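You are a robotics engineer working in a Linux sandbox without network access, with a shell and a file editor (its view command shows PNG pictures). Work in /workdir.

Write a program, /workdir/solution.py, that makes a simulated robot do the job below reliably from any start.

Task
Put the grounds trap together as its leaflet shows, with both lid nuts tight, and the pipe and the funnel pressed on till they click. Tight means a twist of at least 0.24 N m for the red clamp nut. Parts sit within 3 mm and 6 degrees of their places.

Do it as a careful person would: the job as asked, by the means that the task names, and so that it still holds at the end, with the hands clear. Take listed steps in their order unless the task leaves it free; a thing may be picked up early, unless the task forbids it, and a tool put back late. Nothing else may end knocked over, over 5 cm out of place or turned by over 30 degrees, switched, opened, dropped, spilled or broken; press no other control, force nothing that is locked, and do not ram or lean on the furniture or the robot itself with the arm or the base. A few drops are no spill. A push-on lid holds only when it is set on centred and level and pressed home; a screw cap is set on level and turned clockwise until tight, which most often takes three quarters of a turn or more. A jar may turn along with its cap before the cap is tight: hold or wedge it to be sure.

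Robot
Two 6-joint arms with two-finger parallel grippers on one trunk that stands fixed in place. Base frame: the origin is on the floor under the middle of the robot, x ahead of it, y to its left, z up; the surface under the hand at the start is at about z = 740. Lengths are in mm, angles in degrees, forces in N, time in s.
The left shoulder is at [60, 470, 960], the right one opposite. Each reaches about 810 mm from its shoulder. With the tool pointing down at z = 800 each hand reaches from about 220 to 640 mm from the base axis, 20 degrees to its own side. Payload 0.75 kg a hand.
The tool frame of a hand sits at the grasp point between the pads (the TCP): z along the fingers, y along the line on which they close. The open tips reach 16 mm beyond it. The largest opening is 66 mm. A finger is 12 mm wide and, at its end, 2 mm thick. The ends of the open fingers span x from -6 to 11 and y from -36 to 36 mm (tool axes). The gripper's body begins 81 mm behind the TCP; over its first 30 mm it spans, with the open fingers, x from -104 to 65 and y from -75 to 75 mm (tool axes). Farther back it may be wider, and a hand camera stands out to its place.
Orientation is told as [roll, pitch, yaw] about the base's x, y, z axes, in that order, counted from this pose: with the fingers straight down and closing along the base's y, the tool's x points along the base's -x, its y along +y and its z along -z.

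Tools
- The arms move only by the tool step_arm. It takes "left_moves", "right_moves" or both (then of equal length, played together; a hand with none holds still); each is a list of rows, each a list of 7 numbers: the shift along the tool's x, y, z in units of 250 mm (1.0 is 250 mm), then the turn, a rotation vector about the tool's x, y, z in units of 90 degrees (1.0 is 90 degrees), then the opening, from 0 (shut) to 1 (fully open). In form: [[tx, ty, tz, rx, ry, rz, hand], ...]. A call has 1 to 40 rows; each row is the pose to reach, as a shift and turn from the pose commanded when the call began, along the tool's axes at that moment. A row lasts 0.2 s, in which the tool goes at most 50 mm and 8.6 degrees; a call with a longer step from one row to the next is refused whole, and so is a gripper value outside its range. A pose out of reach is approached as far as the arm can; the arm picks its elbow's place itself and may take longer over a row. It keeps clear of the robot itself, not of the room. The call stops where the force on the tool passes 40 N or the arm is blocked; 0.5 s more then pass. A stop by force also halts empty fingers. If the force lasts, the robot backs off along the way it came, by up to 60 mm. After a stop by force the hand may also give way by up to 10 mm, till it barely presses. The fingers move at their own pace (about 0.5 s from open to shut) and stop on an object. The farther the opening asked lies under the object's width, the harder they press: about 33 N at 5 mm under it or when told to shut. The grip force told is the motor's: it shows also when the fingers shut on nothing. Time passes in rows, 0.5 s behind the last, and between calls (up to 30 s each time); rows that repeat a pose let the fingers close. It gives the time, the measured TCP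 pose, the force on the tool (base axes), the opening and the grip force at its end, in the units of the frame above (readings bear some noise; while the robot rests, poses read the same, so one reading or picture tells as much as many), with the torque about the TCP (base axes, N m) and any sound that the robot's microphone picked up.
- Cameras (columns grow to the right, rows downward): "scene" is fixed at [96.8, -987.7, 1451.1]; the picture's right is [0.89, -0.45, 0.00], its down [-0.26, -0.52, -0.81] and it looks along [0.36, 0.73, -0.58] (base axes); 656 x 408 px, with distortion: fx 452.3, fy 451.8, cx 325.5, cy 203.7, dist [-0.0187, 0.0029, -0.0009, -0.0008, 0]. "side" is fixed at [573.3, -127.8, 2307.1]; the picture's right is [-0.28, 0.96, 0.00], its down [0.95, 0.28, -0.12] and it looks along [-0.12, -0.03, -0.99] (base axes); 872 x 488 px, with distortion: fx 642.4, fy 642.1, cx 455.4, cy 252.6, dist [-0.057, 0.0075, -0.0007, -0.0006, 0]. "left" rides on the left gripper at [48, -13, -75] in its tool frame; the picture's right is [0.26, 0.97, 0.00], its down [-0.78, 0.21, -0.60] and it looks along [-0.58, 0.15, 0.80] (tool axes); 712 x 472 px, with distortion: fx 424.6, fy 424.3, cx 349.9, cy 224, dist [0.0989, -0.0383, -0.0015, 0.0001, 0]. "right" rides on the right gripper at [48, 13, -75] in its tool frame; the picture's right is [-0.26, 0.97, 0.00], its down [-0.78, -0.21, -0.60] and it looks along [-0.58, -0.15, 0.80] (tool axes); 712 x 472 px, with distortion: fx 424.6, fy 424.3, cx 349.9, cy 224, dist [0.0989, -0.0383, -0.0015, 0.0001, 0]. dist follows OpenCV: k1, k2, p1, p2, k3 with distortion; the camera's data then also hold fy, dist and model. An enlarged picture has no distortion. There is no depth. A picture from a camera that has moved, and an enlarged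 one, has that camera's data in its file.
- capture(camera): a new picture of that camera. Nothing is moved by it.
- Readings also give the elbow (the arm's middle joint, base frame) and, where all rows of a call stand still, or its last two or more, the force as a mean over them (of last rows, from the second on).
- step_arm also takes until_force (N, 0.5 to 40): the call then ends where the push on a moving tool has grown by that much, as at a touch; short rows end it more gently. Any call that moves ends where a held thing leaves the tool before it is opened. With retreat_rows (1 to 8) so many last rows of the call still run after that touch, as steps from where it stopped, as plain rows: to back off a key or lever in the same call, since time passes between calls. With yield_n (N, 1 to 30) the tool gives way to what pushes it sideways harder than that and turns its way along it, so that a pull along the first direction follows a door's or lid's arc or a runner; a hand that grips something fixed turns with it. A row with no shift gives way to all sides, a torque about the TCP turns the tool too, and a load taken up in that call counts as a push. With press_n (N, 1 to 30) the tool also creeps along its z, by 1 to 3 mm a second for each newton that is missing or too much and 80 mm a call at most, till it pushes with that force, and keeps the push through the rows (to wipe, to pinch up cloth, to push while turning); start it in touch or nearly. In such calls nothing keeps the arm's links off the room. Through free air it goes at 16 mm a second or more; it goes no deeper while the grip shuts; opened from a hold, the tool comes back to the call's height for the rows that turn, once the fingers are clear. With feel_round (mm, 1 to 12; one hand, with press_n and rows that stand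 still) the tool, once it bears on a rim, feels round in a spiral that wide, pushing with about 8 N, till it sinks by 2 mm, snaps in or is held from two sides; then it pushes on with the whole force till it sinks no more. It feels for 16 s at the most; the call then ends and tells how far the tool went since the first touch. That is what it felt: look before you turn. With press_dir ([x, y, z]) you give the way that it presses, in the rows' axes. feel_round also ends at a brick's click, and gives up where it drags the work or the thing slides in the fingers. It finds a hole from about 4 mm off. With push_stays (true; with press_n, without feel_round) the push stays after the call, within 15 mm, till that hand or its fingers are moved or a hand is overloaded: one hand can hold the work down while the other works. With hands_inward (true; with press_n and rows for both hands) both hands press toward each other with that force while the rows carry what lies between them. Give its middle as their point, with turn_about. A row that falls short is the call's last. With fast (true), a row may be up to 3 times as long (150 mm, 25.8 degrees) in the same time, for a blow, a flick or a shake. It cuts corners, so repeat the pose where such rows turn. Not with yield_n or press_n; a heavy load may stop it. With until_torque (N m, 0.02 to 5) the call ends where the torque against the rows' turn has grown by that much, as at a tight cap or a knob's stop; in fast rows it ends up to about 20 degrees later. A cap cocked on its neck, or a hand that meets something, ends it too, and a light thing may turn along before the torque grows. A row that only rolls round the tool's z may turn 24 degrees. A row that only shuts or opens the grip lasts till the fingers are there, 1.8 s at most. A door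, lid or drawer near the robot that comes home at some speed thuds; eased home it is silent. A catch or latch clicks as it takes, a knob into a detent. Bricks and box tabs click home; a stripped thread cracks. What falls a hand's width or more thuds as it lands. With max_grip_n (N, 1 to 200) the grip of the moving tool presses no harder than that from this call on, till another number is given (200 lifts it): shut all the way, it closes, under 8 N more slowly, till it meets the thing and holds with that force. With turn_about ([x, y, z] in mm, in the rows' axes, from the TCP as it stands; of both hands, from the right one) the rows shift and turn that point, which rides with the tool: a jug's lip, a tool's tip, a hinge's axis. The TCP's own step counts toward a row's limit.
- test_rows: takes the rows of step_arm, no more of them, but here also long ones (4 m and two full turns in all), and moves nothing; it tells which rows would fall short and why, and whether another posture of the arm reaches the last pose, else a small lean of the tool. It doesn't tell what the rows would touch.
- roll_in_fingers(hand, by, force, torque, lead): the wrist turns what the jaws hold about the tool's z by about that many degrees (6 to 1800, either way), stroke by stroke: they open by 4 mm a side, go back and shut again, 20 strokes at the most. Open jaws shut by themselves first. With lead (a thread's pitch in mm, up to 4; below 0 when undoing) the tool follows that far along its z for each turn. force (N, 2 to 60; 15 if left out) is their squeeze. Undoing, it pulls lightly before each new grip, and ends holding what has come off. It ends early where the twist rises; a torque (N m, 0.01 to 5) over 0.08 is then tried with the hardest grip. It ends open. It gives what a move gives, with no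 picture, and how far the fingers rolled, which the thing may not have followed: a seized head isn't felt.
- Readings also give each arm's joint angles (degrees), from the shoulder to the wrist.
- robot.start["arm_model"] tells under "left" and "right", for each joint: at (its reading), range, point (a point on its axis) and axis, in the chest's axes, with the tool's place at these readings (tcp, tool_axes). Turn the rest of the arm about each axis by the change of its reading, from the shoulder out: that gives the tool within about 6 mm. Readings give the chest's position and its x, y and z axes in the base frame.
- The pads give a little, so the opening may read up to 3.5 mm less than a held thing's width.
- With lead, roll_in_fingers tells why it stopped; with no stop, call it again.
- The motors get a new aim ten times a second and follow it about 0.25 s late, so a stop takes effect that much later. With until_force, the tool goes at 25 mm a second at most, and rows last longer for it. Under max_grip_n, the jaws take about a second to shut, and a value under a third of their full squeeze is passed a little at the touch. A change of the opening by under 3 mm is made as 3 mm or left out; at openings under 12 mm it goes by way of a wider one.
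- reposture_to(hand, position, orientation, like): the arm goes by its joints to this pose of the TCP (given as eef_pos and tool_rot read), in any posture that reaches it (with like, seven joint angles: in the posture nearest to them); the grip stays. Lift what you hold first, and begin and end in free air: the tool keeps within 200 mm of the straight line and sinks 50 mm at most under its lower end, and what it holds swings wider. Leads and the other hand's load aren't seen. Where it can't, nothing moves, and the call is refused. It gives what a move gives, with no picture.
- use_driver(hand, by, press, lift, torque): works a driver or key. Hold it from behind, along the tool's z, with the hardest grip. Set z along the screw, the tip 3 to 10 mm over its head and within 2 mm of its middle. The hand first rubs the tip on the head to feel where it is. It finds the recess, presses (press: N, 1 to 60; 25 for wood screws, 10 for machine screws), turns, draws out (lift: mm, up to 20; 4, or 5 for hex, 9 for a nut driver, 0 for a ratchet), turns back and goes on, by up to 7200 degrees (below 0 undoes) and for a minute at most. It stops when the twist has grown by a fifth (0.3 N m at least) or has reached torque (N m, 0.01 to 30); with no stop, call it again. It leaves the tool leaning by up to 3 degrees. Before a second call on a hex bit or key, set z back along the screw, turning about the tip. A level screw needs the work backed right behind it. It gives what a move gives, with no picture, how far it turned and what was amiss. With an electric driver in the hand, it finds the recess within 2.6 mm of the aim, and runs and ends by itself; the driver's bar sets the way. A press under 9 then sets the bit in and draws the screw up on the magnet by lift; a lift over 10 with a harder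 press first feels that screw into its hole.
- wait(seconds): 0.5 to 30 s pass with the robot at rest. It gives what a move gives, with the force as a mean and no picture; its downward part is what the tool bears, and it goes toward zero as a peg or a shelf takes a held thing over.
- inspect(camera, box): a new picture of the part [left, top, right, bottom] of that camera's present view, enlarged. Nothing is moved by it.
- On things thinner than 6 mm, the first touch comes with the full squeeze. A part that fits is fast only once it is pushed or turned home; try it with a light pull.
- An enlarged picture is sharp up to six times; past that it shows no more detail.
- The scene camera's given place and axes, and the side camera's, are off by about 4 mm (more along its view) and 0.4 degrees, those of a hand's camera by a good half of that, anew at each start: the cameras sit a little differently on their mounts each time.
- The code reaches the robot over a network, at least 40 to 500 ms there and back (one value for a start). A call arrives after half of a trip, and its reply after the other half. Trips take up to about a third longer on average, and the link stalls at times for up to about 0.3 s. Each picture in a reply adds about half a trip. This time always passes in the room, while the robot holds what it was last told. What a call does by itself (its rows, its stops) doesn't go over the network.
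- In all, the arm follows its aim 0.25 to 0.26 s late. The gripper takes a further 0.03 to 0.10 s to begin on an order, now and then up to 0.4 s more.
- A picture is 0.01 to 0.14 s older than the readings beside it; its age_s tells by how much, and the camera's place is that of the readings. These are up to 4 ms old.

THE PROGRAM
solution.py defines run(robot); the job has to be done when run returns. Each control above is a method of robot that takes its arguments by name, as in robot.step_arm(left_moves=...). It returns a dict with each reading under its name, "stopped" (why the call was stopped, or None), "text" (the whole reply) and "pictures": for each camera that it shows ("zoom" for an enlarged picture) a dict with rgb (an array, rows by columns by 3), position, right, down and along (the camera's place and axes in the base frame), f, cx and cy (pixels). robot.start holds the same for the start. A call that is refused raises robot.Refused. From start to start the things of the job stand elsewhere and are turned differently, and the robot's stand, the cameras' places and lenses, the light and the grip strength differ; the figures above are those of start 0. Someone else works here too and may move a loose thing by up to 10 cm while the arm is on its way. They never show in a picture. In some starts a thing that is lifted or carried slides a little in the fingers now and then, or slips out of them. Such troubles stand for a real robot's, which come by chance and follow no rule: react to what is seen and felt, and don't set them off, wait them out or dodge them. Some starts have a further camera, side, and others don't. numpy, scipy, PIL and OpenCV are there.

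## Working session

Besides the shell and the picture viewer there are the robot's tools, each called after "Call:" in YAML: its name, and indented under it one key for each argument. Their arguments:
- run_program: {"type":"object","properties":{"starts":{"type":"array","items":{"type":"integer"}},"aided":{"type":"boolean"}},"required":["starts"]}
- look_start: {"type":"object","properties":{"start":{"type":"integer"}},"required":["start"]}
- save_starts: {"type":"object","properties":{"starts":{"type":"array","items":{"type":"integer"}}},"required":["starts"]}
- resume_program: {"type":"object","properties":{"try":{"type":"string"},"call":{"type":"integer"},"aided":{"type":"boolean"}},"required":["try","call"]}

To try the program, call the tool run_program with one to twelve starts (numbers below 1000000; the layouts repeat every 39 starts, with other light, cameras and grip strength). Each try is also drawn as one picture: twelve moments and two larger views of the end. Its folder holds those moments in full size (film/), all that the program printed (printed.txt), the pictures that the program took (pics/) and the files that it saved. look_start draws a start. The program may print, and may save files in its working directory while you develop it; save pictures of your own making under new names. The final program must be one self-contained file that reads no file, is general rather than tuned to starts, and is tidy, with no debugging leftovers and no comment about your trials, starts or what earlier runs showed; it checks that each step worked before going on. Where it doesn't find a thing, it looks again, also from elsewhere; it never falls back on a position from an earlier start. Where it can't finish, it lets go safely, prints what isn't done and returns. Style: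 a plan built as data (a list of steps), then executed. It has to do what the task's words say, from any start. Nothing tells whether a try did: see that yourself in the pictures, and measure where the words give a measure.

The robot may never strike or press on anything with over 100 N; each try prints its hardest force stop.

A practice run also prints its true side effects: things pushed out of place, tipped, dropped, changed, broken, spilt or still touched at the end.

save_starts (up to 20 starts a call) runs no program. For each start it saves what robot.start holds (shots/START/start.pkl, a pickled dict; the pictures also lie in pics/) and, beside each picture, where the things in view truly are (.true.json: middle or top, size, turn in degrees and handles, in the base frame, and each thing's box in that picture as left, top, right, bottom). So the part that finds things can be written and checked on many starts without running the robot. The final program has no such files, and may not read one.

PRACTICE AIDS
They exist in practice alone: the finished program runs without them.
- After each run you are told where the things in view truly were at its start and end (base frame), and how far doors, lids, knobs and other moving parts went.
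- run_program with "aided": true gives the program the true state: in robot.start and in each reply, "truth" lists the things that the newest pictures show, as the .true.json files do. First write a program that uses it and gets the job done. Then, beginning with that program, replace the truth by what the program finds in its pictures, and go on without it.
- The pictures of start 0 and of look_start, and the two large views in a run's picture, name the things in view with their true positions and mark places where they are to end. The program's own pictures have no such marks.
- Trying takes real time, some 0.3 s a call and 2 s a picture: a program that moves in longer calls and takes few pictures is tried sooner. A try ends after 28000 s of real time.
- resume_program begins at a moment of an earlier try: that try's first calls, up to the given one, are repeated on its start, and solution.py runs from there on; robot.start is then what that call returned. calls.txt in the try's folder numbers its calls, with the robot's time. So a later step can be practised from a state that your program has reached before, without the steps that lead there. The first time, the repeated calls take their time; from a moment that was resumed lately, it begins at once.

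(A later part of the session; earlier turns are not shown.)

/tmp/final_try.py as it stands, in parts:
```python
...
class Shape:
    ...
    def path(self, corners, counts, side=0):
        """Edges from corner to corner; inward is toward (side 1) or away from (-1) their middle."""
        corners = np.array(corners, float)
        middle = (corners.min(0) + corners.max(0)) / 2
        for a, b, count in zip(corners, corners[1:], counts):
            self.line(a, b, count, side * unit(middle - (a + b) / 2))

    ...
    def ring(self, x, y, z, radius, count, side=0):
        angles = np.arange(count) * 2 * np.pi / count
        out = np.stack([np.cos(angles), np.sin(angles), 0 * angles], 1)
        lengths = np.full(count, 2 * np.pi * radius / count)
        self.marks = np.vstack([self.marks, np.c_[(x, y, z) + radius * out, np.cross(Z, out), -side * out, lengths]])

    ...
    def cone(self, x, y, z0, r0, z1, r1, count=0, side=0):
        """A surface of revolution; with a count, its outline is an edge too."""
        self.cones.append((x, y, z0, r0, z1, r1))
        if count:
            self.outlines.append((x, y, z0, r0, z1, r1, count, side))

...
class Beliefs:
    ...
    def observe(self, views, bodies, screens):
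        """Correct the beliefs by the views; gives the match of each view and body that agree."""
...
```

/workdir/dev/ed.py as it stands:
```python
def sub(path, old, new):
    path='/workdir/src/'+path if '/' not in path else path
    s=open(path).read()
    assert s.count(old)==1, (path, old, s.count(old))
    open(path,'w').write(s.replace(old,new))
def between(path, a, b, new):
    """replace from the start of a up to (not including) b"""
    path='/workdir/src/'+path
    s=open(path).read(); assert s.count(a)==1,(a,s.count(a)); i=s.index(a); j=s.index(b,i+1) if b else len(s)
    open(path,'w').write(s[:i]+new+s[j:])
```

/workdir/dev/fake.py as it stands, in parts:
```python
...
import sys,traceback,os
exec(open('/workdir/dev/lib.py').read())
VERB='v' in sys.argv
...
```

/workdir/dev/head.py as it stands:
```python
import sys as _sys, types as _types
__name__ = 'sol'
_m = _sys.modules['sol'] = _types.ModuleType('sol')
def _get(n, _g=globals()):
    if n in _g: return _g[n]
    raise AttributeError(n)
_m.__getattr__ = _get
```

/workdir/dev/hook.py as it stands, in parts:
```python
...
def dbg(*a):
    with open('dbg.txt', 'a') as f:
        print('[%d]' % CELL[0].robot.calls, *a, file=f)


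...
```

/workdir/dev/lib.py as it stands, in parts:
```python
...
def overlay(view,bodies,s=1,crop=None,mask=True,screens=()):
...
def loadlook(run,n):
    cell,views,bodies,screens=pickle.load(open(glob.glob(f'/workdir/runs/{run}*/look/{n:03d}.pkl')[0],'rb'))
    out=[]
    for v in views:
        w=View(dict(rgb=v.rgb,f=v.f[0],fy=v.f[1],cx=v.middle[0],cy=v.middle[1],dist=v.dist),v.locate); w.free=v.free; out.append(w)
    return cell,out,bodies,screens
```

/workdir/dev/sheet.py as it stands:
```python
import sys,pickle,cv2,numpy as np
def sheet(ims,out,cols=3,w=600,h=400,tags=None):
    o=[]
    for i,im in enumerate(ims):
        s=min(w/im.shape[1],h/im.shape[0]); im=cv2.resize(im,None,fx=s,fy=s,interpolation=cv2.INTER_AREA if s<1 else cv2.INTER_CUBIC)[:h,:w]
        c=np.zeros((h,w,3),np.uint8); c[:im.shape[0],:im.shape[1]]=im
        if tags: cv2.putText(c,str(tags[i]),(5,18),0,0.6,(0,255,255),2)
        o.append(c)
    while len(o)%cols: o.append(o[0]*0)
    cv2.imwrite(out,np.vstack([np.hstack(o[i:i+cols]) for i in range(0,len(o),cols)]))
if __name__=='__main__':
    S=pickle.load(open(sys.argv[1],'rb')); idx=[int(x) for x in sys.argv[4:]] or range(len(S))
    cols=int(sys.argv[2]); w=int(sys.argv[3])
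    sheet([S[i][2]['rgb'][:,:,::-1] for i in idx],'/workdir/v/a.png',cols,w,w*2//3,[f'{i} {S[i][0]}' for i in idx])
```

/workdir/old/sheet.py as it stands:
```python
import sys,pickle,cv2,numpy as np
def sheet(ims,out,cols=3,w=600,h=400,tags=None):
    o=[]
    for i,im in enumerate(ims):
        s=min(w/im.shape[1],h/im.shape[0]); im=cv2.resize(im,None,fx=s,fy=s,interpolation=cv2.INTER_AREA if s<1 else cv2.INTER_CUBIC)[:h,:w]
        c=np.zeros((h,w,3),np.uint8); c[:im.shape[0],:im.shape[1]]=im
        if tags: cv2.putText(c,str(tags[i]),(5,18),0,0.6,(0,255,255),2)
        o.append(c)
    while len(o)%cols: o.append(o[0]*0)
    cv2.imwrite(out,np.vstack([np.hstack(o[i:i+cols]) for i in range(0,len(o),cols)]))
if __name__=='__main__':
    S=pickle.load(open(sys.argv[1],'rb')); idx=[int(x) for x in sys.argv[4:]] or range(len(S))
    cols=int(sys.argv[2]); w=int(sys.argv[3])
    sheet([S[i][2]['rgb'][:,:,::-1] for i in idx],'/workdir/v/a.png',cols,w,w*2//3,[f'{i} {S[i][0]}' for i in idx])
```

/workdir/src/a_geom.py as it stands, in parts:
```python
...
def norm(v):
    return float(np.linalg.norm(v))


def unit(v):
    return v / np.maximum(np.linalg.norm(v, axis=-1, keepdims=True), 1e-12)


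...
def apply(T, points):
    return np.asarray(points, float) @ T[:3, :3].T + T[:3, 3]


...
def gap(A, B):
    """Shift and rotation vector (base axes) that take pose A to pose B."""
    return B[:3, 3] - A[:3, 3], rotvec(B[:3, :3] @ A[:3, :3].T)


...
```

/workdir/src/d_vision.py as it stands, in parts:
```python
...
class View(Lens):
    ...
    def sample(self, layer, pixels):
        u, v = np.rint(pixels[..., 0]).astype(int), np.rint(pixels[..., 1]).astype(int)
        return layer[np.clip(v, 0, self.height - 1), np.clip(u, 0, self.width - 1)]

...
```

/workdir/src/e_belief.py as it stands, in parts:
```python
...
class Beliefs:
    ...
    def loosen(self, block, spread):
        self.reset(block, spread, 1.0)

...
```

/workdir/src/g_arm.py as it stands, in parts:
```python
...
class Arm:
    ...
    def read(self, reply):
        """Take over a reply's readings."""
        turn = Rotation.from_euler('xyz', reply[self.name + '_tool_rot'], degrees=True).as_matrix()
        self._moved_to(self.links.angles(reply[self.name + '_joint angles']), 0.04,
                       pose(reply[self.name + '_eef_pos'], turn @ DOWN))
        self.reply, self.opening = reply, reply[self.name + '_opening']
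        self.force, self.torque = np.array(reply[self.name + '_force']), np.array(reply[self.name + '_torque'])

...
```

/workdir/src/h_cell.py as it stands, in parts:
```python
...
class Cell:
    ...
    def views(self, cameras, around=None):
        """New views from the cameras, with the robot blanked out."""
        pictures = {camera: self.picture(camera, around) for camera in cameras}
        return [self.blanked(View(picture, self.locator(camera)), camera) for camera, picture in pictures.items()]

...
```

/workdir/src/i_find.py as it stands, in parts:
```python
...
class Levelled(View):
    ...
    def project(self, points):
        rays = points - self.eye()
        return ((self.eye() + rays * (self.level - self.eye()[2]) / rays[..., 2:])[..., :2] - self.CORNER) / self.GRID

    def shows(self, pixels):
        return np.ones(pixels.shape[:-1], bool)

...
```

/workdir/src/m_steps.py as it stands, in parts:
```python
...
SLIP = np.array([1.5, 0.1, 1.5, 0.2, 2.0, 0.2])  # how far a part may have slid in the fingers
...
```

View /workdir/v/a.png

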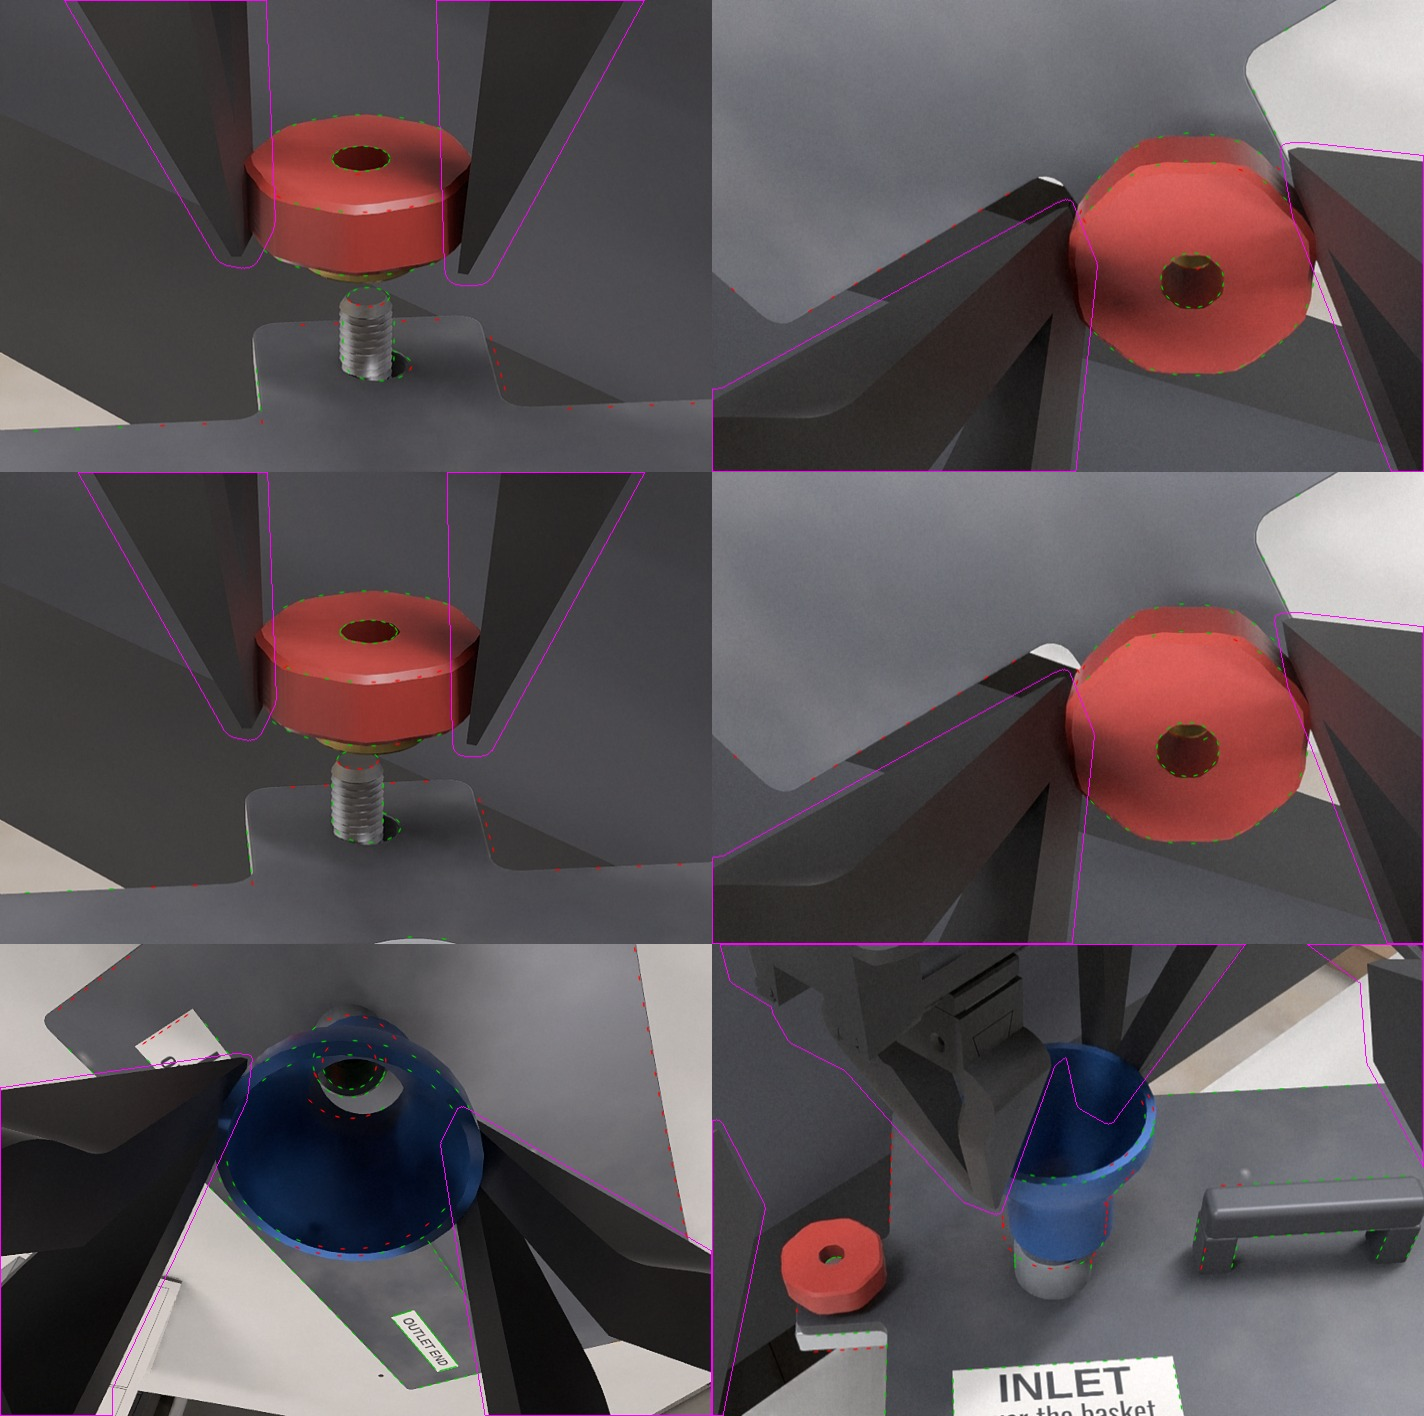

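```bash
cd /workdir
sed -n 1,58p src/e_belief.py | grep -n "least\|enough"; grep -n "def tank_shape" -A42 src/c_parts.py | grep -n -i "stud"; grep -n "def lid_shape" -A24 src/c_parts.py; grep -n "STUD_TOP\|LID_TOP" src/c_parts.py | head -3; timeout 100 python3 - <<'E'
import glob,re,collections
import numpy as np
S=collections.defaultdict(list)
for f in sorted(glob.glob('/workdir/runs/04[0-4]*/dbg.txt')):
    L=[l for l in open(f) if '  try ' not in l]
    for a,b in zip(L,L[1:]):
        if '] look' in a and 'lined up' in b:
            last=a.split('|')[-1]; name=last.split()[0]
            m=[float(x) for x in re.findall(r'(\d\.\d\d)\(',last)]
            S['nut' if name in('first','second') else name].append((max(m),min(m),f.split('/')[-2][4:]+a.split()[0]))
for k,v in S.items():
    v.sort(); print(k,len(v),'max-of-two pct',np.percentile([x[0] for x in v],[5,25,50]).round(2),'min',np.percentile([x[1] for x in v],[5,25,50]).round(2)); print('   ',v[:9])
E
```

```text
29:    It counts as seen where a view shows at least so many mm of its edges, and enough of them match.
32:    least, enough = 40.0, 0.4
17:31-        shape.cone(a * STUD_X, 0, RIM, 3.9, STUD_TOP - 2, 3.9, 4)
18:32-        shape.ring(a * STUD_X, 0, STUD_TOP - 0.6, 3.1, 10, 1)
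53:def lid_shape():
54-    shape = Shape((-1, 0, 0))
55-    shape.box((-141, 141), (-86, 86), (0, 4.6))
56-    shape.box((-171, 171), (-18.4, 18.4), (0, 4.6))
57-    shape.box((-36, 36), (-6.3, 6.3), (23.5, 35.8))
58-    for a in (-1, 1):
59-        for edge, z in ((shape.line, 0.4), (shape.brow, 4.5)):
60-            edge((-139, a * 86, z), (139, a * 86, z), 30, -a * Y)
61-            edge((a * 171, -16, z), (a * 171, 16, z), 5, -a * X)
62-            for b in (-1, 1):
63-                edge((a * 141, b * 21, z), (a * 141, b * 83, z), 9, -a * X)
64-                edge((a * 144, b * 18.4, z), (a * 168, b * 18.4, z), 5, -b * Y)
65-        shape.ring(a * STUD_X, 0, 5, 5, 10)
66-        shape.box((a * 25, a * 35.5), (-6.3, 6.3), (0, 35.8))
67-        for x, y in itertools.product((25, 35.5), (-6.4, 6.4)):
68-            shape.line((a * x, y, 5), (a * x, y, 23), 3)
69-        shape.brow((-35, a * 6.1, 35.7), (35, a * 6.1, 35.7), 12, -a * Y)
70-        shape.line((-25, a * 6.1, 23.3), (25, a * 6.1, 23.3), 8)
71-    shape.ring(INLET_X, 0, INLET_TOP, 11.5, 16)
72-    shape.ring(INLET_X, 0, INLET_TOP, 8.5, 14, 1)
73-    shape.cone(INLET_X, 0, 5, 12.9, 16, 12.9, 3)
74-    shape.cone(INLET_X, 0, 16, 12.9, INLET_TOP, 11.5, 2)
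75-    shape.rectangle(-120, -50, -65.1, -38.7, 5, 12, 6, -1)
76-    shape.rectangle(62.7, 127, -59.2, -44.7, 5, 12, 4, -1)
77-    return shape
8:RIM, STUD_X, STUD_TOP, LID_SEAT, LID_TOP = 128.7, 156.0, 146.0, 130.0, 135.0
31:        shape.cone(a * STUD_X, 0, RIM, 3.9, STUD_TOP - 2, 3.9, 4)
32:        shape.ring(a * STUD_X, 0, STUD_TOP - 0.6, 3.1, 10, 1)
standp 38 max-of-two pct [0.64 0.74 0.81] min [0.54 0.63 0.66]
    [(0.56, 0.54, 'start122[188]'), (0.59, 0.56, 'start122[191]'), (0.65, 0.64, 'start117[343]'), (0.68, 0.66, 'start78[176]'), (0.69, 0.66, 'start117[340]'), (0.69, 0.69, 'start125[208]'), (0.71, 0.69, 'start120[283]'), (0.72, 0.65, 'start120[280]'), (0.73, 0.66, 'start78[179]')]
white 24 max-of-two pct [0.73 0.76 0.82] min [0.57 0.66 0.68]
    [(0.7, 0.67, 'start119[237]'), (0.73, 0.67, 'start119[234]'), (0.73, 0.7, 'start142[155]'), (0.74, 0.72, 'start2043[157]'), (0.75, 0.73, 'start2043[160]'), (0.76, 0.55, 'start89[216]'), (0.76, 0.57, 'start89[214]'), (0.76, 0.65, 'start125[261]'), (0.76, 0.7, 'start142[158]')]
orange 24 max-of-two pct [0.78 0.8  0.82] min [0.09 0.66 0.74]
    [(0.77, 0.73, 'start108[232]'), (0.78, 0.64, 'start118[269]'), (0.78, 0.67, 'start118[267]'), (0.79, 0.0, 'start142[184]'), (0.79, 0.7, 'start108[229]'), (0.79, 0.78, 'start120[344]'), (0.8, 0.77, 'start152[257]'), (0.81, 0.75, 'start120[342]'), (0.81, 0.77, 'start152[254]')]
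basket 28 max-of-two pct [0.71 0.79 0.82] min [0.6  0.7  0.74]
    [(0.7, 0.7, 'start120[397]'), (0.71, 0.7, 'start120[394]'), (0.72, 0.63, 'start120[369]'), (0.73, 0.7, 'start120[367]'), (0.74, 0.73, 'start2043[215]'), (0.78, 0.65, 'start119[304]'), (0.78, 0.72, 'start2043[213]'), (0.79, 0.64, 'start119[306]'), (0.81, 0.54, 'start108[265]')]
lid 24 max-of-two pct [0.59 0.72 0.77] min [0.5  0.55 0.64]
    [(0.58, 0.51, 'start152[317]'), (0.58, 0.52, 'start152[319]'), (0.64, 0.58, 'start95[315]'), (0.66, 0.44, 'start118[361]'), (0.72, 0.5, 'start120[425]'), (0.72, 0.6, 'start142[253]'), (0.72, 0.72, 'start119[341]'), (0.74, 0.53, 'start120[428]'), (0.74, 0.71, 'start119[344]')]
nut 50 max-of-two pct [0.64 0.66 0.68] min [0.52 0.6  0.62]
    [(0.62, 0.6, 'start108[373]'), (0.62, 0.61, 'start125[428]'), (0.64, 0.6, 'start120[455]'), (0.64, 0.61, 'start120[503]'), (0.65, 0.51, 'start108[324]'), (0.65, 0.58, 'start120[458]'), (0.65, 0.59, 'start125[377]'), (0.65, 0.62, 'start120[506]'), (0.65, 0.63, 'start89[383]')]
funnel 28 max-of-two pct [0.49 0.64 0.77] min [0.  0.  0.7]
    [(0.47, 0.43, 'start2043[389]'), (0.48, 0.0, 'start108[424]'), (0.52, 0.0, 'start108[421]'), (0.53, 0.43, 'start2043[386]'), (0.58, 0.56, 'start120[560]'), (0.59, 0.0, 'start2043[400]'), (0.59, 0.0, 'start2043[403]'), (0.66, 0.41, 'start142[379]'), (0.73, 0.72, 'start120[563]')]
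```

```bash
cd /workdir && cat > /tmp/col.py <<'E'
exec(open('/workdir/dev/lib.py').read())
import collections,os
dbg=lambda *a:None
S=collections.defaultdict(list)
for d in sorted(glob.glob('/workdir/runs/04[1-4]*/')):
    if not os.path.exists(d+'dbg.txt'): continue
    for l in open(d+'dbg.txt'):
        if '] look' in l and '|' not in l and ' 0.00(' not in l:
            n=int(l[1:l.index(']')])
            try: cell,views,bodies,screens=loadlook(d.split('/')[-2],n)
            except Exception as e: continue
            part=bodies[0]
            if part.name=='tank' and len(S['tank'])>25: continue
            cell.beliefs.observe(views,bodies,screens); v=views[0]
            px=v.project(apply(part.T,0.6*part.points+0.4*part.middle)); ok=v.shows(px)
            c=v.sample(v.tones,px[ok])[:,1:]
            if len(c)<3: continue
            if part.tint is None: val=np.median(np.linalg.norm(c,axis=1)),np.median(c@unit(np.array((0.19,0.35))))
            else: val=np.median(c@unit(np.array(part.tint)))/norm(part.tint),0
            S[part.name.split()[-1] if 'nut' in part.name else part.name].append((round(float(val[0]),2),round(float(val[1]),2),d.split('/')[-2][9:]+':%d'%n))
for k,v in S.items():
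    v.sort(); print(k,len(v),v[:4],v[len(v)//2],v[-4:])
E
timeout 500 python3 /tmp/col.py
```

```text
tank 26 [(0.03, -0.03, '103:24'), (0.04, -0.04, '103:28'), (0.04, -0.04, '108:10'), (0.04, -0.04, '113:12')] (0.06, -0.06, '103:12') [(0.08, -0.07, '103:90'), (0.09, -0.09, '108:113'), (0.09, -0.09, '108:23'), (0.1, -0.1, '108:103')]
standpipe 39 [(0.01, -0.01, '117:263'), (0.01, -0.01, '117:318'), (0.01, -0.01, '117:410'), (0.01, -0.01, '118:127')] (0.02, -0.02, '118:173') [(0.03, 0.03, '2043:119'), (0.04, -0.04, '117:382'), (0.04, -0.04, '119:196'), (0.04, -0.03, '119:121')]
nut 42 [(0.66, 0.0, '118:429'), (0.8, 0.0, '117:81'), (0.86, 0.0, '122:104'), (0.89, 0.0, '108:311')] (1.1, 0.0, '108:86') [(1.33, 0.0, '113:68'), (1.34, 0.0, '122:325'), (1.35, 0.0, '2043:54'), (1.42, 0.0, '152:384')]
funnel 15 [(0.28, 0.0, '119:485'), (0.36, 0.0, '108:60'), (0.36, 0.0, '120:546'), (0.44, 0.0, '2043:374')] (0.54, 0.0, '117:667') [(0.64, 0.0, '117:67'), (0.64, 0.0, '118:477'), (0.75, 0.0, '2043:105'), (0.9, 0.0, '152:431')]
white baffle 9 [(0.02, 0.01, '120:302'), (0.04, 0.03, '152:215'), (0.04, 0.04, '122:208'), (0.04, 0.04, '142:144')] (0.06, 0.05, '108:184') [(0.06, 0.06, '119:224'), (0.07, 0.07, '117:453'), (0.07, 0.07, '118:228'), (0.1, 0.1, '2043:145')]
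orange baffle 9 [(0.95, 0.0, '119:250'), (0.99, 0.0, '118:256'), (0.99, 0.0, '152:243'), (1.0, 0.0, '120:329')] (1.05, 0.0, '122:244') [(1.07, 0.0, '117:481'), (1.11, 0.0, '108:215'), (1.2, 0.0, '142:173'), (1.22, 0.0, '2043:176')]
basket 13 [(0.72, 0.0, '2043:202'), (0.77, 0.0, '108:249'), (0.81, 0.0, '122:67'), (0.84, 0.0, '122:272')] (0.93, 0.0, '119:294') [(1.01, 0.0, '120:385'), (1.05, 0.0, '142:202'), (1.06, 0.0, '118:316'), (1.19, 0.0, '118:284')]
lid 9 [(0.01, -0.01, '119:329'), (0.01, -0.01, '142:236'), (0.02, -0.02, '122:300'), (0.03, -0.02, '2043:236')] (0.04, -0.03, '120:413') [(0.05, -0.05, '117:536'), (0.05, -0.05, '118:345'), (0.07, -0.07, '108:281'), (0.07, -0.06, '152:302')]
```

```bash
cd /workdir && cat > /tmp/fun.py <<'E'
exec(open('/workdir/dev/lib.py').read())
dbg=lambda *a:None
ims=[];tags=[]
for run,n in (('044_start2043',386),('044_start2043',400),('041_start108',421),('042_start120',560),('042_start142',379),('042_start122',188),('042_start152',317)):
    for k in (0,1.5,3,5):
        cell,views,bodies,screens=loadlook(run,n)
        part=bodies[-1]; v0=part.value
        cell.beliefs.loosen(part,k*SLIP)
        t0=time.time(); m=cell.beliefs.observe(views,bodies,screens)
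        print(run,n,part.name,k,[round(m.get((v,part),0),2) for v in views],np.r_[gap(v0,part.value)].round(1),'%.1fs'%(time.time()-t0))
        if k in (0,3) and part.name=='funnel':
            for v in views: ims.append(overlay(v,[part],screens=screens)); tags.append(f'{run[4:]} {n} k{k}')
sheet(ims,'/workdir/v/a.png',4,400,266,tags)
E
timeout 500 python3 /tmp/fun.py; grep -n "def funnel_shape" -A14 src/c_parts.py; sed -n 26,58p src/e_belief.py
```

```text
044_start2043 386 funnel 0 [0.53, 0.43] [-1.9  0.6 -1.2 -1.  -0.   0. ] 1.1s
044_start2043 386 funnel 1.5 [0.57, 0] [ 0.8  1.9 -4.1 -1.8  1.6  0. ] 1.0s
044_start2043 386 funnel 3 [0.59, 0.47] [-1.   3.5 -3.  -4.1  0.6  0.1] 0.9s
044_start2043 386 funnel 5 [0.58, 0.53] [-0.9  3.7 -3.  -4.5  0.7  0.1] 0.7s
044_start2043 400 funnel 0 [0.59, 0] [-11.5   0.5  -6.8  -0.4 -14.   -0.3] 0.6s
044_start2043 400 funnel 1.5 [0.59, 0] [-11.5   0.5  -6.8  -0.5 -14.   -0.3] 0.7s
044_start2043 400 funnel 3 [0.56, 0] [-13.8   0.6  -6.7  -0.5 -16.5  -0.2] 0.7s
044_start2043 400 funnel 5 [0.69, 0] [ -7.7   4.   -9.8  -4.4 -11.1  -1. ] 0.8s
041_start108 421 funnel 0 [0.52, 0] [ 0.5  0.4 -1.4 -0.6 -0.9 -0. ] 0.7s
041_start108 421 funnel 1.5 [0.55, 0.43] [ 2.3  3.5 -4.  -3.9  0.3  0.1] 0.7s
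041_start108 421 funnel 3 [0.69, 0.64] [ 1.8  4.1 -3.7 -4.9  0.   0.2] 0.7s
041_start108 421 funnel 5 [0.76, 0.67] [ 1.8  4.4 -3.8 -5.2  0.1  0.4] 0.7s
042_start120 560 funnel 0 [0.58, 0.56] [ 0.3 -1.9 -1.6  2.2  0.1  0. ] 1.0s
042_start120 560 funnel 1.5 [0.56, 0.56] [ 0.3 -2.  -1.6  2.4  0.1  0. ] 0.9s
042_start120 560 funnel 3 [0.74, 0.76] [ 0.2 -2.1 -1.6  2.5  0.1 -0.1] 0.9s
042_start120 560 funnel 5 [0.68, 0.72] [ 0.2 -2.1 -1.6  2.6  0.1  0. ] 1.0s
042_start142 379 funnel 0 [0.66, 0.41] [-0.4  0.6  0.1 -0.6 -0.7 -0. ] 1.1s
042_start142 379 funnel 1.5 [0.83, 0.74] [-0.5  0.6  0.1 -0.6 -0.7  0. ] 1.0s
042_start142 379 funnel 3 [0.77, 0.72] [-0.5  0.7  0.1 -0.6 -0.7 -0. ] 1.0s
042_start142 379 funnel 5 [0.67, 0.45] [-0.4  0.7  0.1 -0.6 -0.7 -0. ] 1.0s
042_start122 188 standpipe 0 [0.54, 0.56] [-0.6 -0.1  1.2  0.1 -0.3  0. ] 0.8s
042_start122 188 standpipe 1.5 [0.55, 0.58] [-0.6 -0.2  1.2  0.1 -0.3  0. ] 0.8s
042_start122 188 standpipe 3 [0.51, 0.59] [-0.6 -0.2  1.3  0.1 -0.3  0. ] 0.9s
042_start122 188 standpipe 5 [0.53, 0.59] [-0.6 -0.2  1.3  0.2 -0.3 -0. ] 1.0s
042_start152 317 lid 0 [0.58, 0.51] [-0.2 -0.1  0.5  0.3 -0.1  0. ] 0.9s
042_start152 317 lid 1.5 [0.58, 0.5] [-0.3 -0.2  0.6  0.3 -0.1  0. ] 0.8s
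042_start152 317 lid 3 [0.58, 0.5] [-0.3 -0.2  0.6  0.3 -0.1 -0. ] 0.7s
042_start152 317 lid 5 [0.58, 0.51] [-0.3 -0.2  0.6  0.3 -0.1 -0. ] 0.7s
124:def funnel_shape():
125-    shape = Shape((0, -0.5, -1))
126-    shape.ring(0, 0, 50, 27.9, 32, 1)
127-    shape.ring(0, 0, 50, 25.3, 28)
128-    shape.ring(0, 0, 0, 16.6, 20, 1)
129-    shape.cone(0, 0, 0, 16.6, 20, 16.6, 5, 1)
130-    shape.cone(0, 0, 20, 16.6, 45, 27.9, 6, 1)
131-    shape.cone(0, 0, 45, 27.9, 50, 27.9, 2, 1)
132-    return shape
133-
134-
135-def nut_shape():
136-    shape = Shape((0, 1, 0))
137-    shape.ring(0, 0, 15.5, 16.2, 30, 1)
138-    shape.ring(0, 0, 5.5, 16.4, 30, 1)
class Body:
    """A pose among the beliefs: of a fixed camera or a part, which may be in an arm's hand.

    It counts as seen where a view shows at least so many mm of its edges, and enough of them match.
    """

    least, enough = 40.0, 0.4

    def __init__(self, beliefs, shape=None):
        self.beliefs, self.shape, self.holder, self.pivot = beliefs, shape, None, np.zeros(3)
        self.value = self.T = np.eye(4)
        beliefs.add(self, np.zeros(6))

    def put(self, T, spread, holder=None, pivot=(0, 0, 0)):
        """Start afresh at pose T; spread is the doubt in its shifts and its turns about pivot.

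        With a holder, T and spread are in the axes of that arm's tool.
        """
        self.value, self.holder, self.pivot = T, holder, np.array(pivot, float)
        self.beliefs.reset(self, spread)
        self.refresh()

    def nudge(self, step):
        self.value = shifted(turned(self.value, step[3:], apply(self.value, self.pivot)), step[:3])

    def locate(self):
        """The pose in the base frame, and its twist for a change in each of the beliefs."""
        parent, J = self.holder.locate() if self.holder else (np.eye(4), self.beliefs.no_twist())
        T = parent @ self.value
        J[:, self.slot] = twists(apply(T, self.pivot), parent[:3, :3])
        return T, J

    def refresh(self):
```

View /workdir/v/a.png

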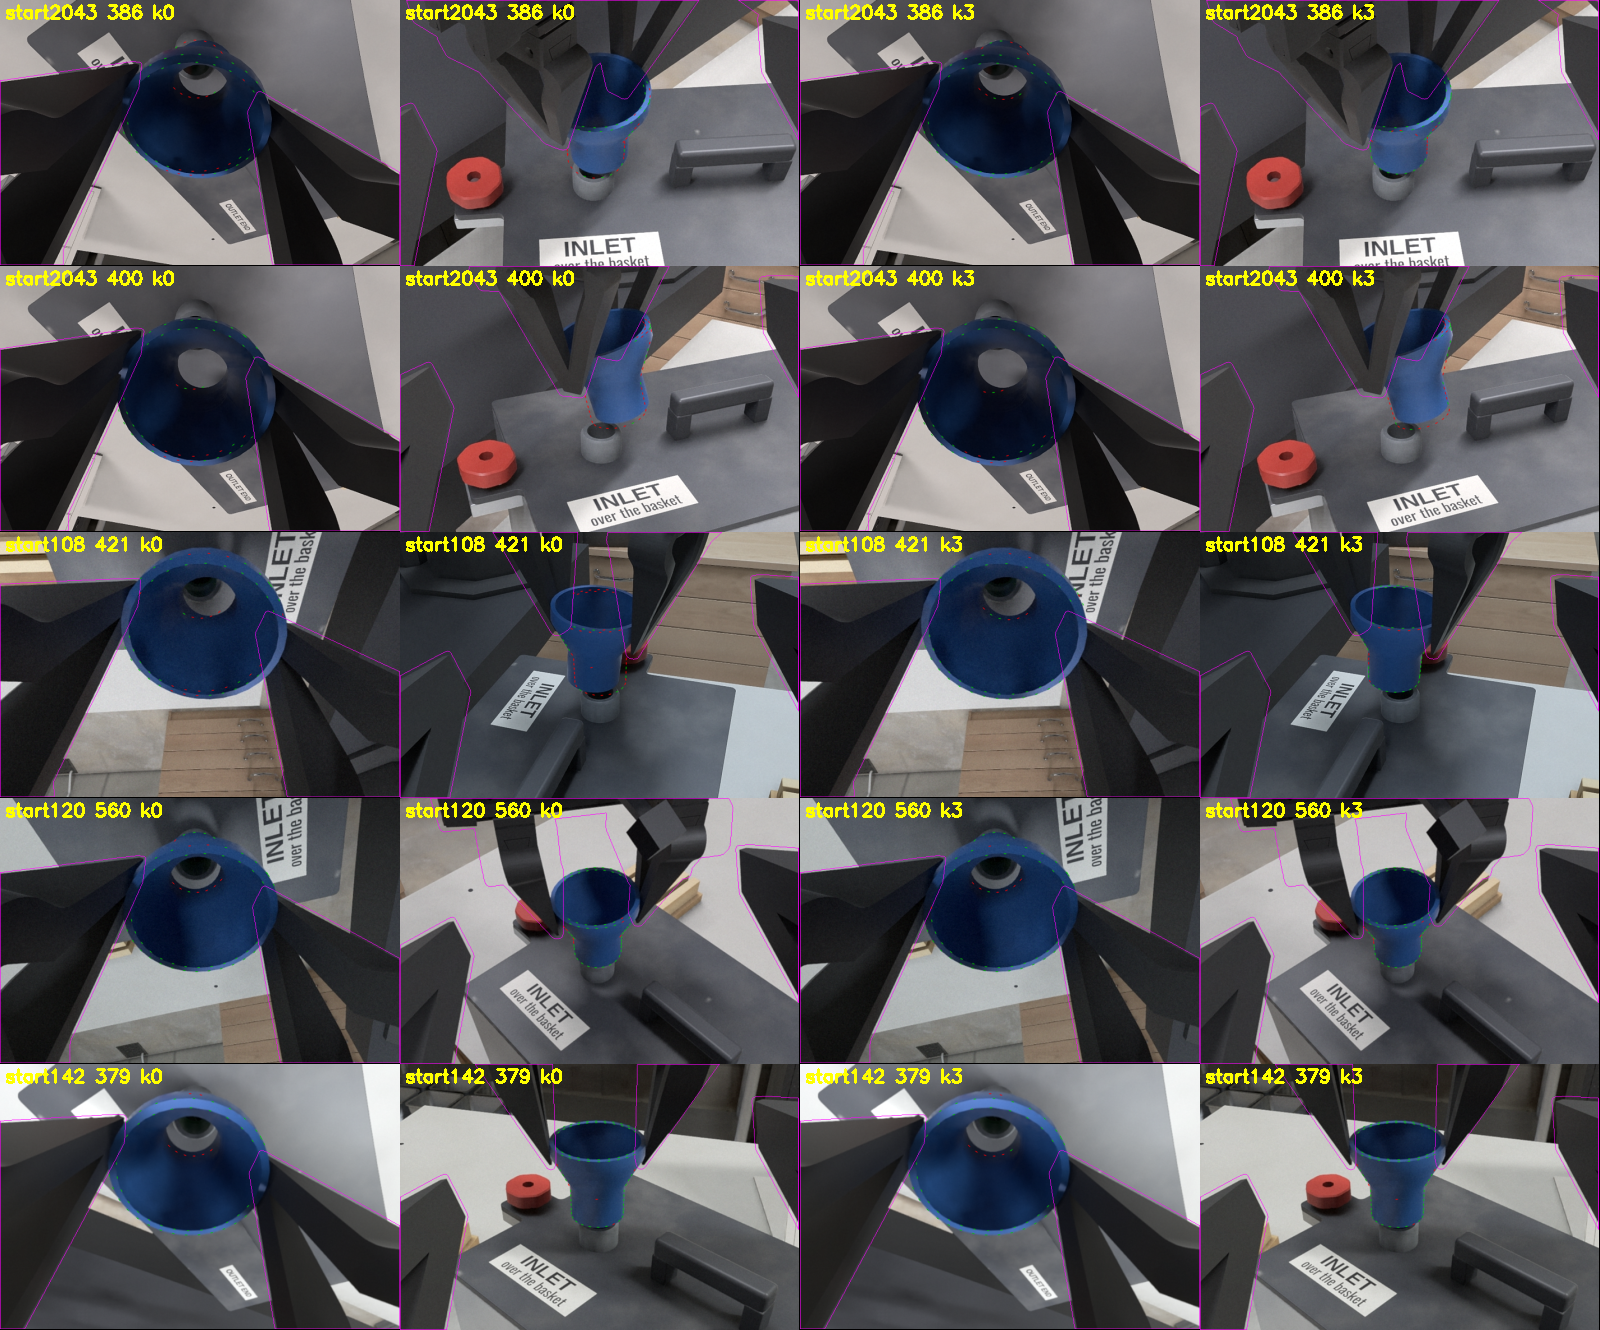

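```bash
cd /workdir && sed -n 6,118p src/b_shape.py; sed -n 110,146p src/c_parts.py; cat dev/resid.py
```

```text
class Shape:
    """Edges and solids of a part in its own frame; round features stand along its z.

    An edge may have an inward direction: crossing it that way, the picture should change by tone
    (lighter, redder, yellower).
    """

    def __init__(self, tone=(0, 0, 0)):
        self.tone = np.array(tone, float)
        self.marks = np.zeros((0, 10))
        self.boxes, self.cones, self.outlines, self.brows = [], [], [], []

    @staticmethod
    def _line(a, b, count, inward):
        shares = (np.arange(count)[:, None] + 1.0) / (count + 1)
        rest = np.r_[unit(b - a), inward, norm(b - a) / max(count, 1)]
        return np.c_[a + shares * (b - a), np.tile(rest, (count, 1))]

    def line(self, a, b, count, inward=(0, 0, 0)):
        self.marks = np.vstack([self.marks, self._line(np.array(a, float), np.array(b, float), count, inward)])

    def brow(self, a, b, count, inward):
        """A rounded edge, which shows only from its inward side."""
        self.brows.append(self._line(np.array(a, float), np.array(b, float), count, inward))

    def path(self, corners, counts, side=0):
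        """Edges from corner to corner; inward is toward (side 1) or away from (-1) their middle."""
        corners = np.array(corners, float)
        middle = (corners.min(0) + corners.max(0)) / 2
        for a, b, count in zip(corners, corners[1:], counts):
            self.line(a, b, count, side * unit(middle - (a + b) / 2))

    def rectangle(self, x0, x1, y0, y1, z, nx, ny, side=0):
        self.path([(x0, y0, z), (x1, y0, z), (x1, y1, z), (x0, y1, z), (x0, y0, z)], [nx, ny, nx, ny], side)

    def ring(self, x, y, z, radius, count, side=0):
        angles = np.arange(count) * 2 * np.pi / count
        out = np.stack([np.cos(angles), np.sin(angles), 0 * angles], 1)
        lengths = np.full(count, 2 * np.pi * radius / count)
        self.marks = np.vstack([self.marks, np.c_[(x, y, z) + radius * out, np.cross(Z, out), -side * out, lengths]])

    def box(self, xs, ys, zs):
        self.boxes.append(np.sort([xs, ys, zs], axis=1).T)

    def cone(self, x, y, z0, r0, z1, r1, count=0, side=0):
        """A surface of revolution; with a count, its outline is an edge too."""
        self.cones.append((x, y, z0, r0, z1, r1))
        if count:
            self.outlines.append((x, y, z0, r0, z1, r1, count, side))

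    def edges(self, eye):
        """Rows of point, tangent, inward direction and length for all edges as seen from eye."""
        marks = [self.marks] + [brow for brow in self.brows if (eye - brow[0, :3]) @ brow[0, 6:9] > 0]
        for x, y, z0, r0, z1, r1, count, side in self.outlines:
            reach = np.hypot(eye[0] - x, eye[1] - y)
            radius = r0 + (r1 - r0) * (eye[2] - z0) / (z1 - z0)
            for way in (-1, 1) if abs(radius) < reach else ():
                angle = np.arctan2(eye[1] - y, eye[0] - x) + way * np.arccos(radius / reach)
                out = np.array([np.cos(angle), np.sin(angle), 0])
                marks.append(self._line((x, y, z0) + r0 * out, (x, y, z1) + r1 * out, count, -side * out))
        return np.vstack(marks)

    def bounds(self):
        """Lowest and highest corner of the box around the solids."""
        cones = [[(x - r, y - r, z0), (x + r, y + r, z1)] for x, y, z0, r0, z1, r1 in self.cones for r in (r0, r1)]
        corners = np.reshape(self.boxes + cones, (-1, 3))
        return corners.min(0), corners.max(0)

    def distances(self, points):
        """How far points lie outside the solids (below 0: inside); round ones count as filled."""
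        best, points = np.full(len(points), np.inf), np.ascontiguousarray(points.T)
        outs = [np.abs(points - (low + high)[:, None] / 2) - (high - low)[:, None] / 2 for low, high in self.boxes]
        for x, y, z0, r0, z1, r1 in self.cones:
            radius = np.interp(points[2], (z0, z1), (r0, r1))
            outs.append(np.array([np.hypot(points[0] - x, points[1] - y) - radius, np.maximum(z0 - points[2], points[2] - z1)]))
        for out in outs:
            best = np.minimum(best, np.sqrt((np.maximum(out, 0) ** 2).sum(0)) + np.minimum(out.max(0), 0))
        return best

    def may_hide(self, T, points, eye):
        """Whether the shape, at pose T, comes near any line from the points to eye."""
        low, high = self.bounds()
        middle = apply(T, (low + high) / 2) - eye
        rays = unit(points - eye)
        return bool((np.linalg.norm(middle - rays * (rays @ middle)[:, None], axis=1) < norm(high - low) / 2).any())

    def hides(self, points, eye, grow=-0.2):
        """Whether the solids, grown by so much, lie between each point and eye."""
        hidden = np.zeros(len(points), bool)
        span = np.linalg.norm(eye - points, axis=1)
        rays = (eye - points) / span[:, None]
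        with np.errstate(divide='ignore', invalid='ignore'):
            for low, high in self.boxes:
                a, b = (low - grow - points) / rays, (high + grow - points) / rays
                enter, leave = np.minimum(a, b).max(1), np.maximum(a, b).min(1)
                hidden |= (enter < leave) & (leave > 0) & (enter < span)
            for x, y, z0, r0, z1, r1 in self.cones:
                p = points - (x, y, z0)
                if z0 == z1:
                    t = -p[:, 2] / rays[:, 2]
                    radius = np.linalg.norm(p[:, :2] + t[:, None] * rays[:, :2], axis=1)
                    hidden |= (t > 0.6) & (t < span) & (radius > r0 - grow) & (radius < r1 + grow)
                    continue
                slope = (r1 - r0) / (z1 - z0)
                r, dr = r0 + grow + slope * p[:, 2], slope * rays[:, 2]
                a = (rays[:, :2] ** 2).sum(1) - dr * dr
                b = (p[:, :2] * rays[:, :2]).sum(1) - r * dr
                root = np.sqrt(b * b - a * ((p[:, :2] ** 2).sum(1) - r * r))
                for t in ((-b - root) / a, (-b + root) / a):
                    height = p[:, 2] + t * rays[:, 2]
                    hidden |= (t > 0.6) & (t < span) & (height > -grow) & (height < z1 - z0 + grow)
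        return hidden
            shape.path(on_face(2, (-81, 0), (-38.5, 0), (-38.5, 26), (38.5, 26), (38.5, 0), (81, 0)), [6, 4, 10, 4, 6])
    return shape


def pipe_shape():
    shape = Shape((1, 0, 0))
    for z in (0, 70):
        shape.ring(0, 0, z, 19.3, 28)
        shape.ring(0, 0, z, 16.4, 22, -1)
        shape.cone(0, 0, z, 16.4, z, 19.3)
    shape.cone(0, 0, 0, 19.5, 70, 19.5, 16)
    return shape


def funnel_shape():
    shape = Shape((0, -0.5, -1))
    shape.ring(0, 0, 50, 27.9, 32, 1)
    shape.ring(0, 0, 50, 25.3, 28)
    shape.ring(0, 0, 0, 16.6, 20, 1)
    shape.cone(0, 0, 0, 16.6, 20, 16.6, 5, 1)
    shape.cone(0, 0, 20, 16.6, 45, 27.9, 6, 1)
    shape.cone(0, 0, 45, 27.9, 50, 27.9, 2, 1)
    return shape


def nut_shape():
    shape = Shape((0, 1, 0))
    shape.ring(0, 0, 15.5, 16.2, 30, 1)
    shape.ring(0, 0, 5.5, 16.4, 30, 1)
    shape.ring(0, 0, 16, 4.15, 16)
    shape.cone(0, 0, 5.7, 16.55, 15, 16.55, 4, 1)
    shape.cone(0, 0, 0, 8, 5.7, 8)
    shape.cone(0, 0, 15.4, 4.3, 15.4, 15.9)
    return shape


def leaflet_shape():
# resid.py PART run:n ... : per-edge residuals of a shape over saved looks
exec(open('/workdir/dev/lib.py').read())
import os
name=sys.argv[1]; groups=[]
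_l,_r=Shape.line,Shape.ring
def L(s,a,b,c,inward=(0,0,0)): n=len(s.marks); _l(s,a,b,c,inward); s.__dict__.setdefault('g',[]).append(('line',np.array(a,float),np.array(b,float),n,len(s.marks)))
def R(s,x,y,z,r,c,side=0): n=len(s.marks); _r(s,x,y,z,r,c,side); s.__dict__.setdefault('g',[]).append(('ring',np.array([x,y,z]),r,n,len(s.marks)))
Shape.line,Shape.ring=L,R
fresh=kit(Beliefs()); shape=fresh[name].shape; data=[]; ims=[]; tags=[]
for spec in sys.argv[2:]:
    run,ns=spec.split(':')
    for n in (map(int,ns.split(',')) if ns else sorted(int(f[-7:-4]) for f in glob.glob(f'/workdir/runs/{run}*/look/*.pkl'))):
        cell,views,bodies,screens=loadlook(run,n); p=cell.parts[name]
        if p not in bodies: continue
        for k,q in cell.parts.items(): q.shape=fresh[k].shape
        cell.beliefs.loosen(p,[.5]*6)
        m=cell.beliefs.observe(views,bodies,screens)
        for v in views:
            if (v,p) not in m: continue
            t=Trace(v,p,screens); t.search(2.5); ways,odds=t.odds(0.6); k=odds.argmax(1); i=np.arange(len(k))
            mv=np.einsum('ni,nij->nj',t.normals,t.flow()[:,:,:3])@p.T[:3,:3]; sc=np.linalg.norm(mv,axis=1)
            d=np.linalg.norm(t.points[:,None]-shape.marks[None,:,:3],axis=2)
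            for j in i:
                if d[j].min()<1e-6: data.append((d[j].argmin(),*(mv[j]/sc[j]),ways[j,k[j]]/sc[j],odds[j,k[j]],sc[j]))
            px=np.clip(v.project(p.corners()),0,(v.width,v.height)); ims.append(overlay(v,[p],2,(*px.min(0).astype(int),*px.max(0).astype(int)),screens=screens)); tags.append('%s/%d %.2f'%(run,n,m[v,p]))
D=np.array(data); print(len(ims),'views',tags)
for kind,a,b,i,j in shape.g:
    s=D[(D[:,0]>=i)&(D[:,0]<j)]
    if len(s)<12: continue
    hit=s[:,5]>0.3; h=s[hit]
    if kind=='ring':
        out=unit(shape.marks[h[:,0].astype(int),:3]-a); A=np.c_[(h[:,1:4]*out).sum(1),h[:,3]]
    else: A=h[:,1:4]
    w=np.minimum(h[:,6],3)/3
    x=np.linalg.solve((A.T*w)@A+1.0*np.eye(A.shape[1]),(A.T*w)@h[:,4]) if len(h) else np.zeros(2)
    if "all" in os.environ.get("A","") or hit.mean()<0.4 or np.abs(x).max()>0.45: print(kind,a,b,'n',len(s),'hit %.2f'%hit.mean(),'move',x)
if ims: sheet(ims[:6],'/workdir/v/a.png',3,530,400,tags)
```

```bash
cd /workdir && python3 - <<'E'
import sys; sys.path.insert(0,'dev')
from ed import *
sub('c_parts.py','''    shape.ring(0, 0, 0, 16.6, 20, 1)
    shape.cone(0, 0, 0, 16.6, 20, 16.6, 5, 1)
''','''    shape.ring(0, 0, 0, 16.6, 20, 1)
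    shape.ring(0, 0, 0, 13.7, 20, -1)
    shape.ring(0, 0, 20, 13.7, 20, -1)
    shape.cone(0, 0, 0, 13.7, 20, 13.7)
    shape.cone(0, 0, 0, 16.6, 20, 16.6, 5, 1)
''')
E
A=all timeout 500 python3 dev/resid.py funnel 042_start142: 042_start152: 042_start118: 042_start122: 042_start119: | cut -c1-600
```

```text
22 views ['042_start142/367 0.76', '042_start142/379 0.75', '042_start142/379 0.73', '042_start142/382 0.74', '042_start142/382 0.76', '042_start152/431 0.78', '042_start152/441 0.78', '042_start152/441 0.70', '042_start152/444 0.79', '042_start152/444 0.73', '042_start118/477 0.75', '042_start118/486 0.66', '042_start118/489 0.66', '042_start122/90 0.77', '042_start122/423 0.85', '042_start122/433 0.68', '042_start122/435 0.73', '042_start119/485 0.78', '042_start119/497 0.71', '042_start119/497 0.74', '042_start119/500 0.69', '042_start119/500 0.75']
ring [ 0  0 50] 27.9 n 524 hit 0.98 move [0.   0.08]
ring [ 0  0 50] 25.3 n 506 hit 0.99 move [-0.01  0.03]
ring [0 0 0] 16.6 n 122 hit 0.99 move [ 0.29 -0.09]
ring [0 0 0] 13.7 n 88 hit 0.90 move [-0.37  1.24]
ring [ 0  0 20] 13.7 n 299 hit 0.81 move [-0.56  0.01]
```

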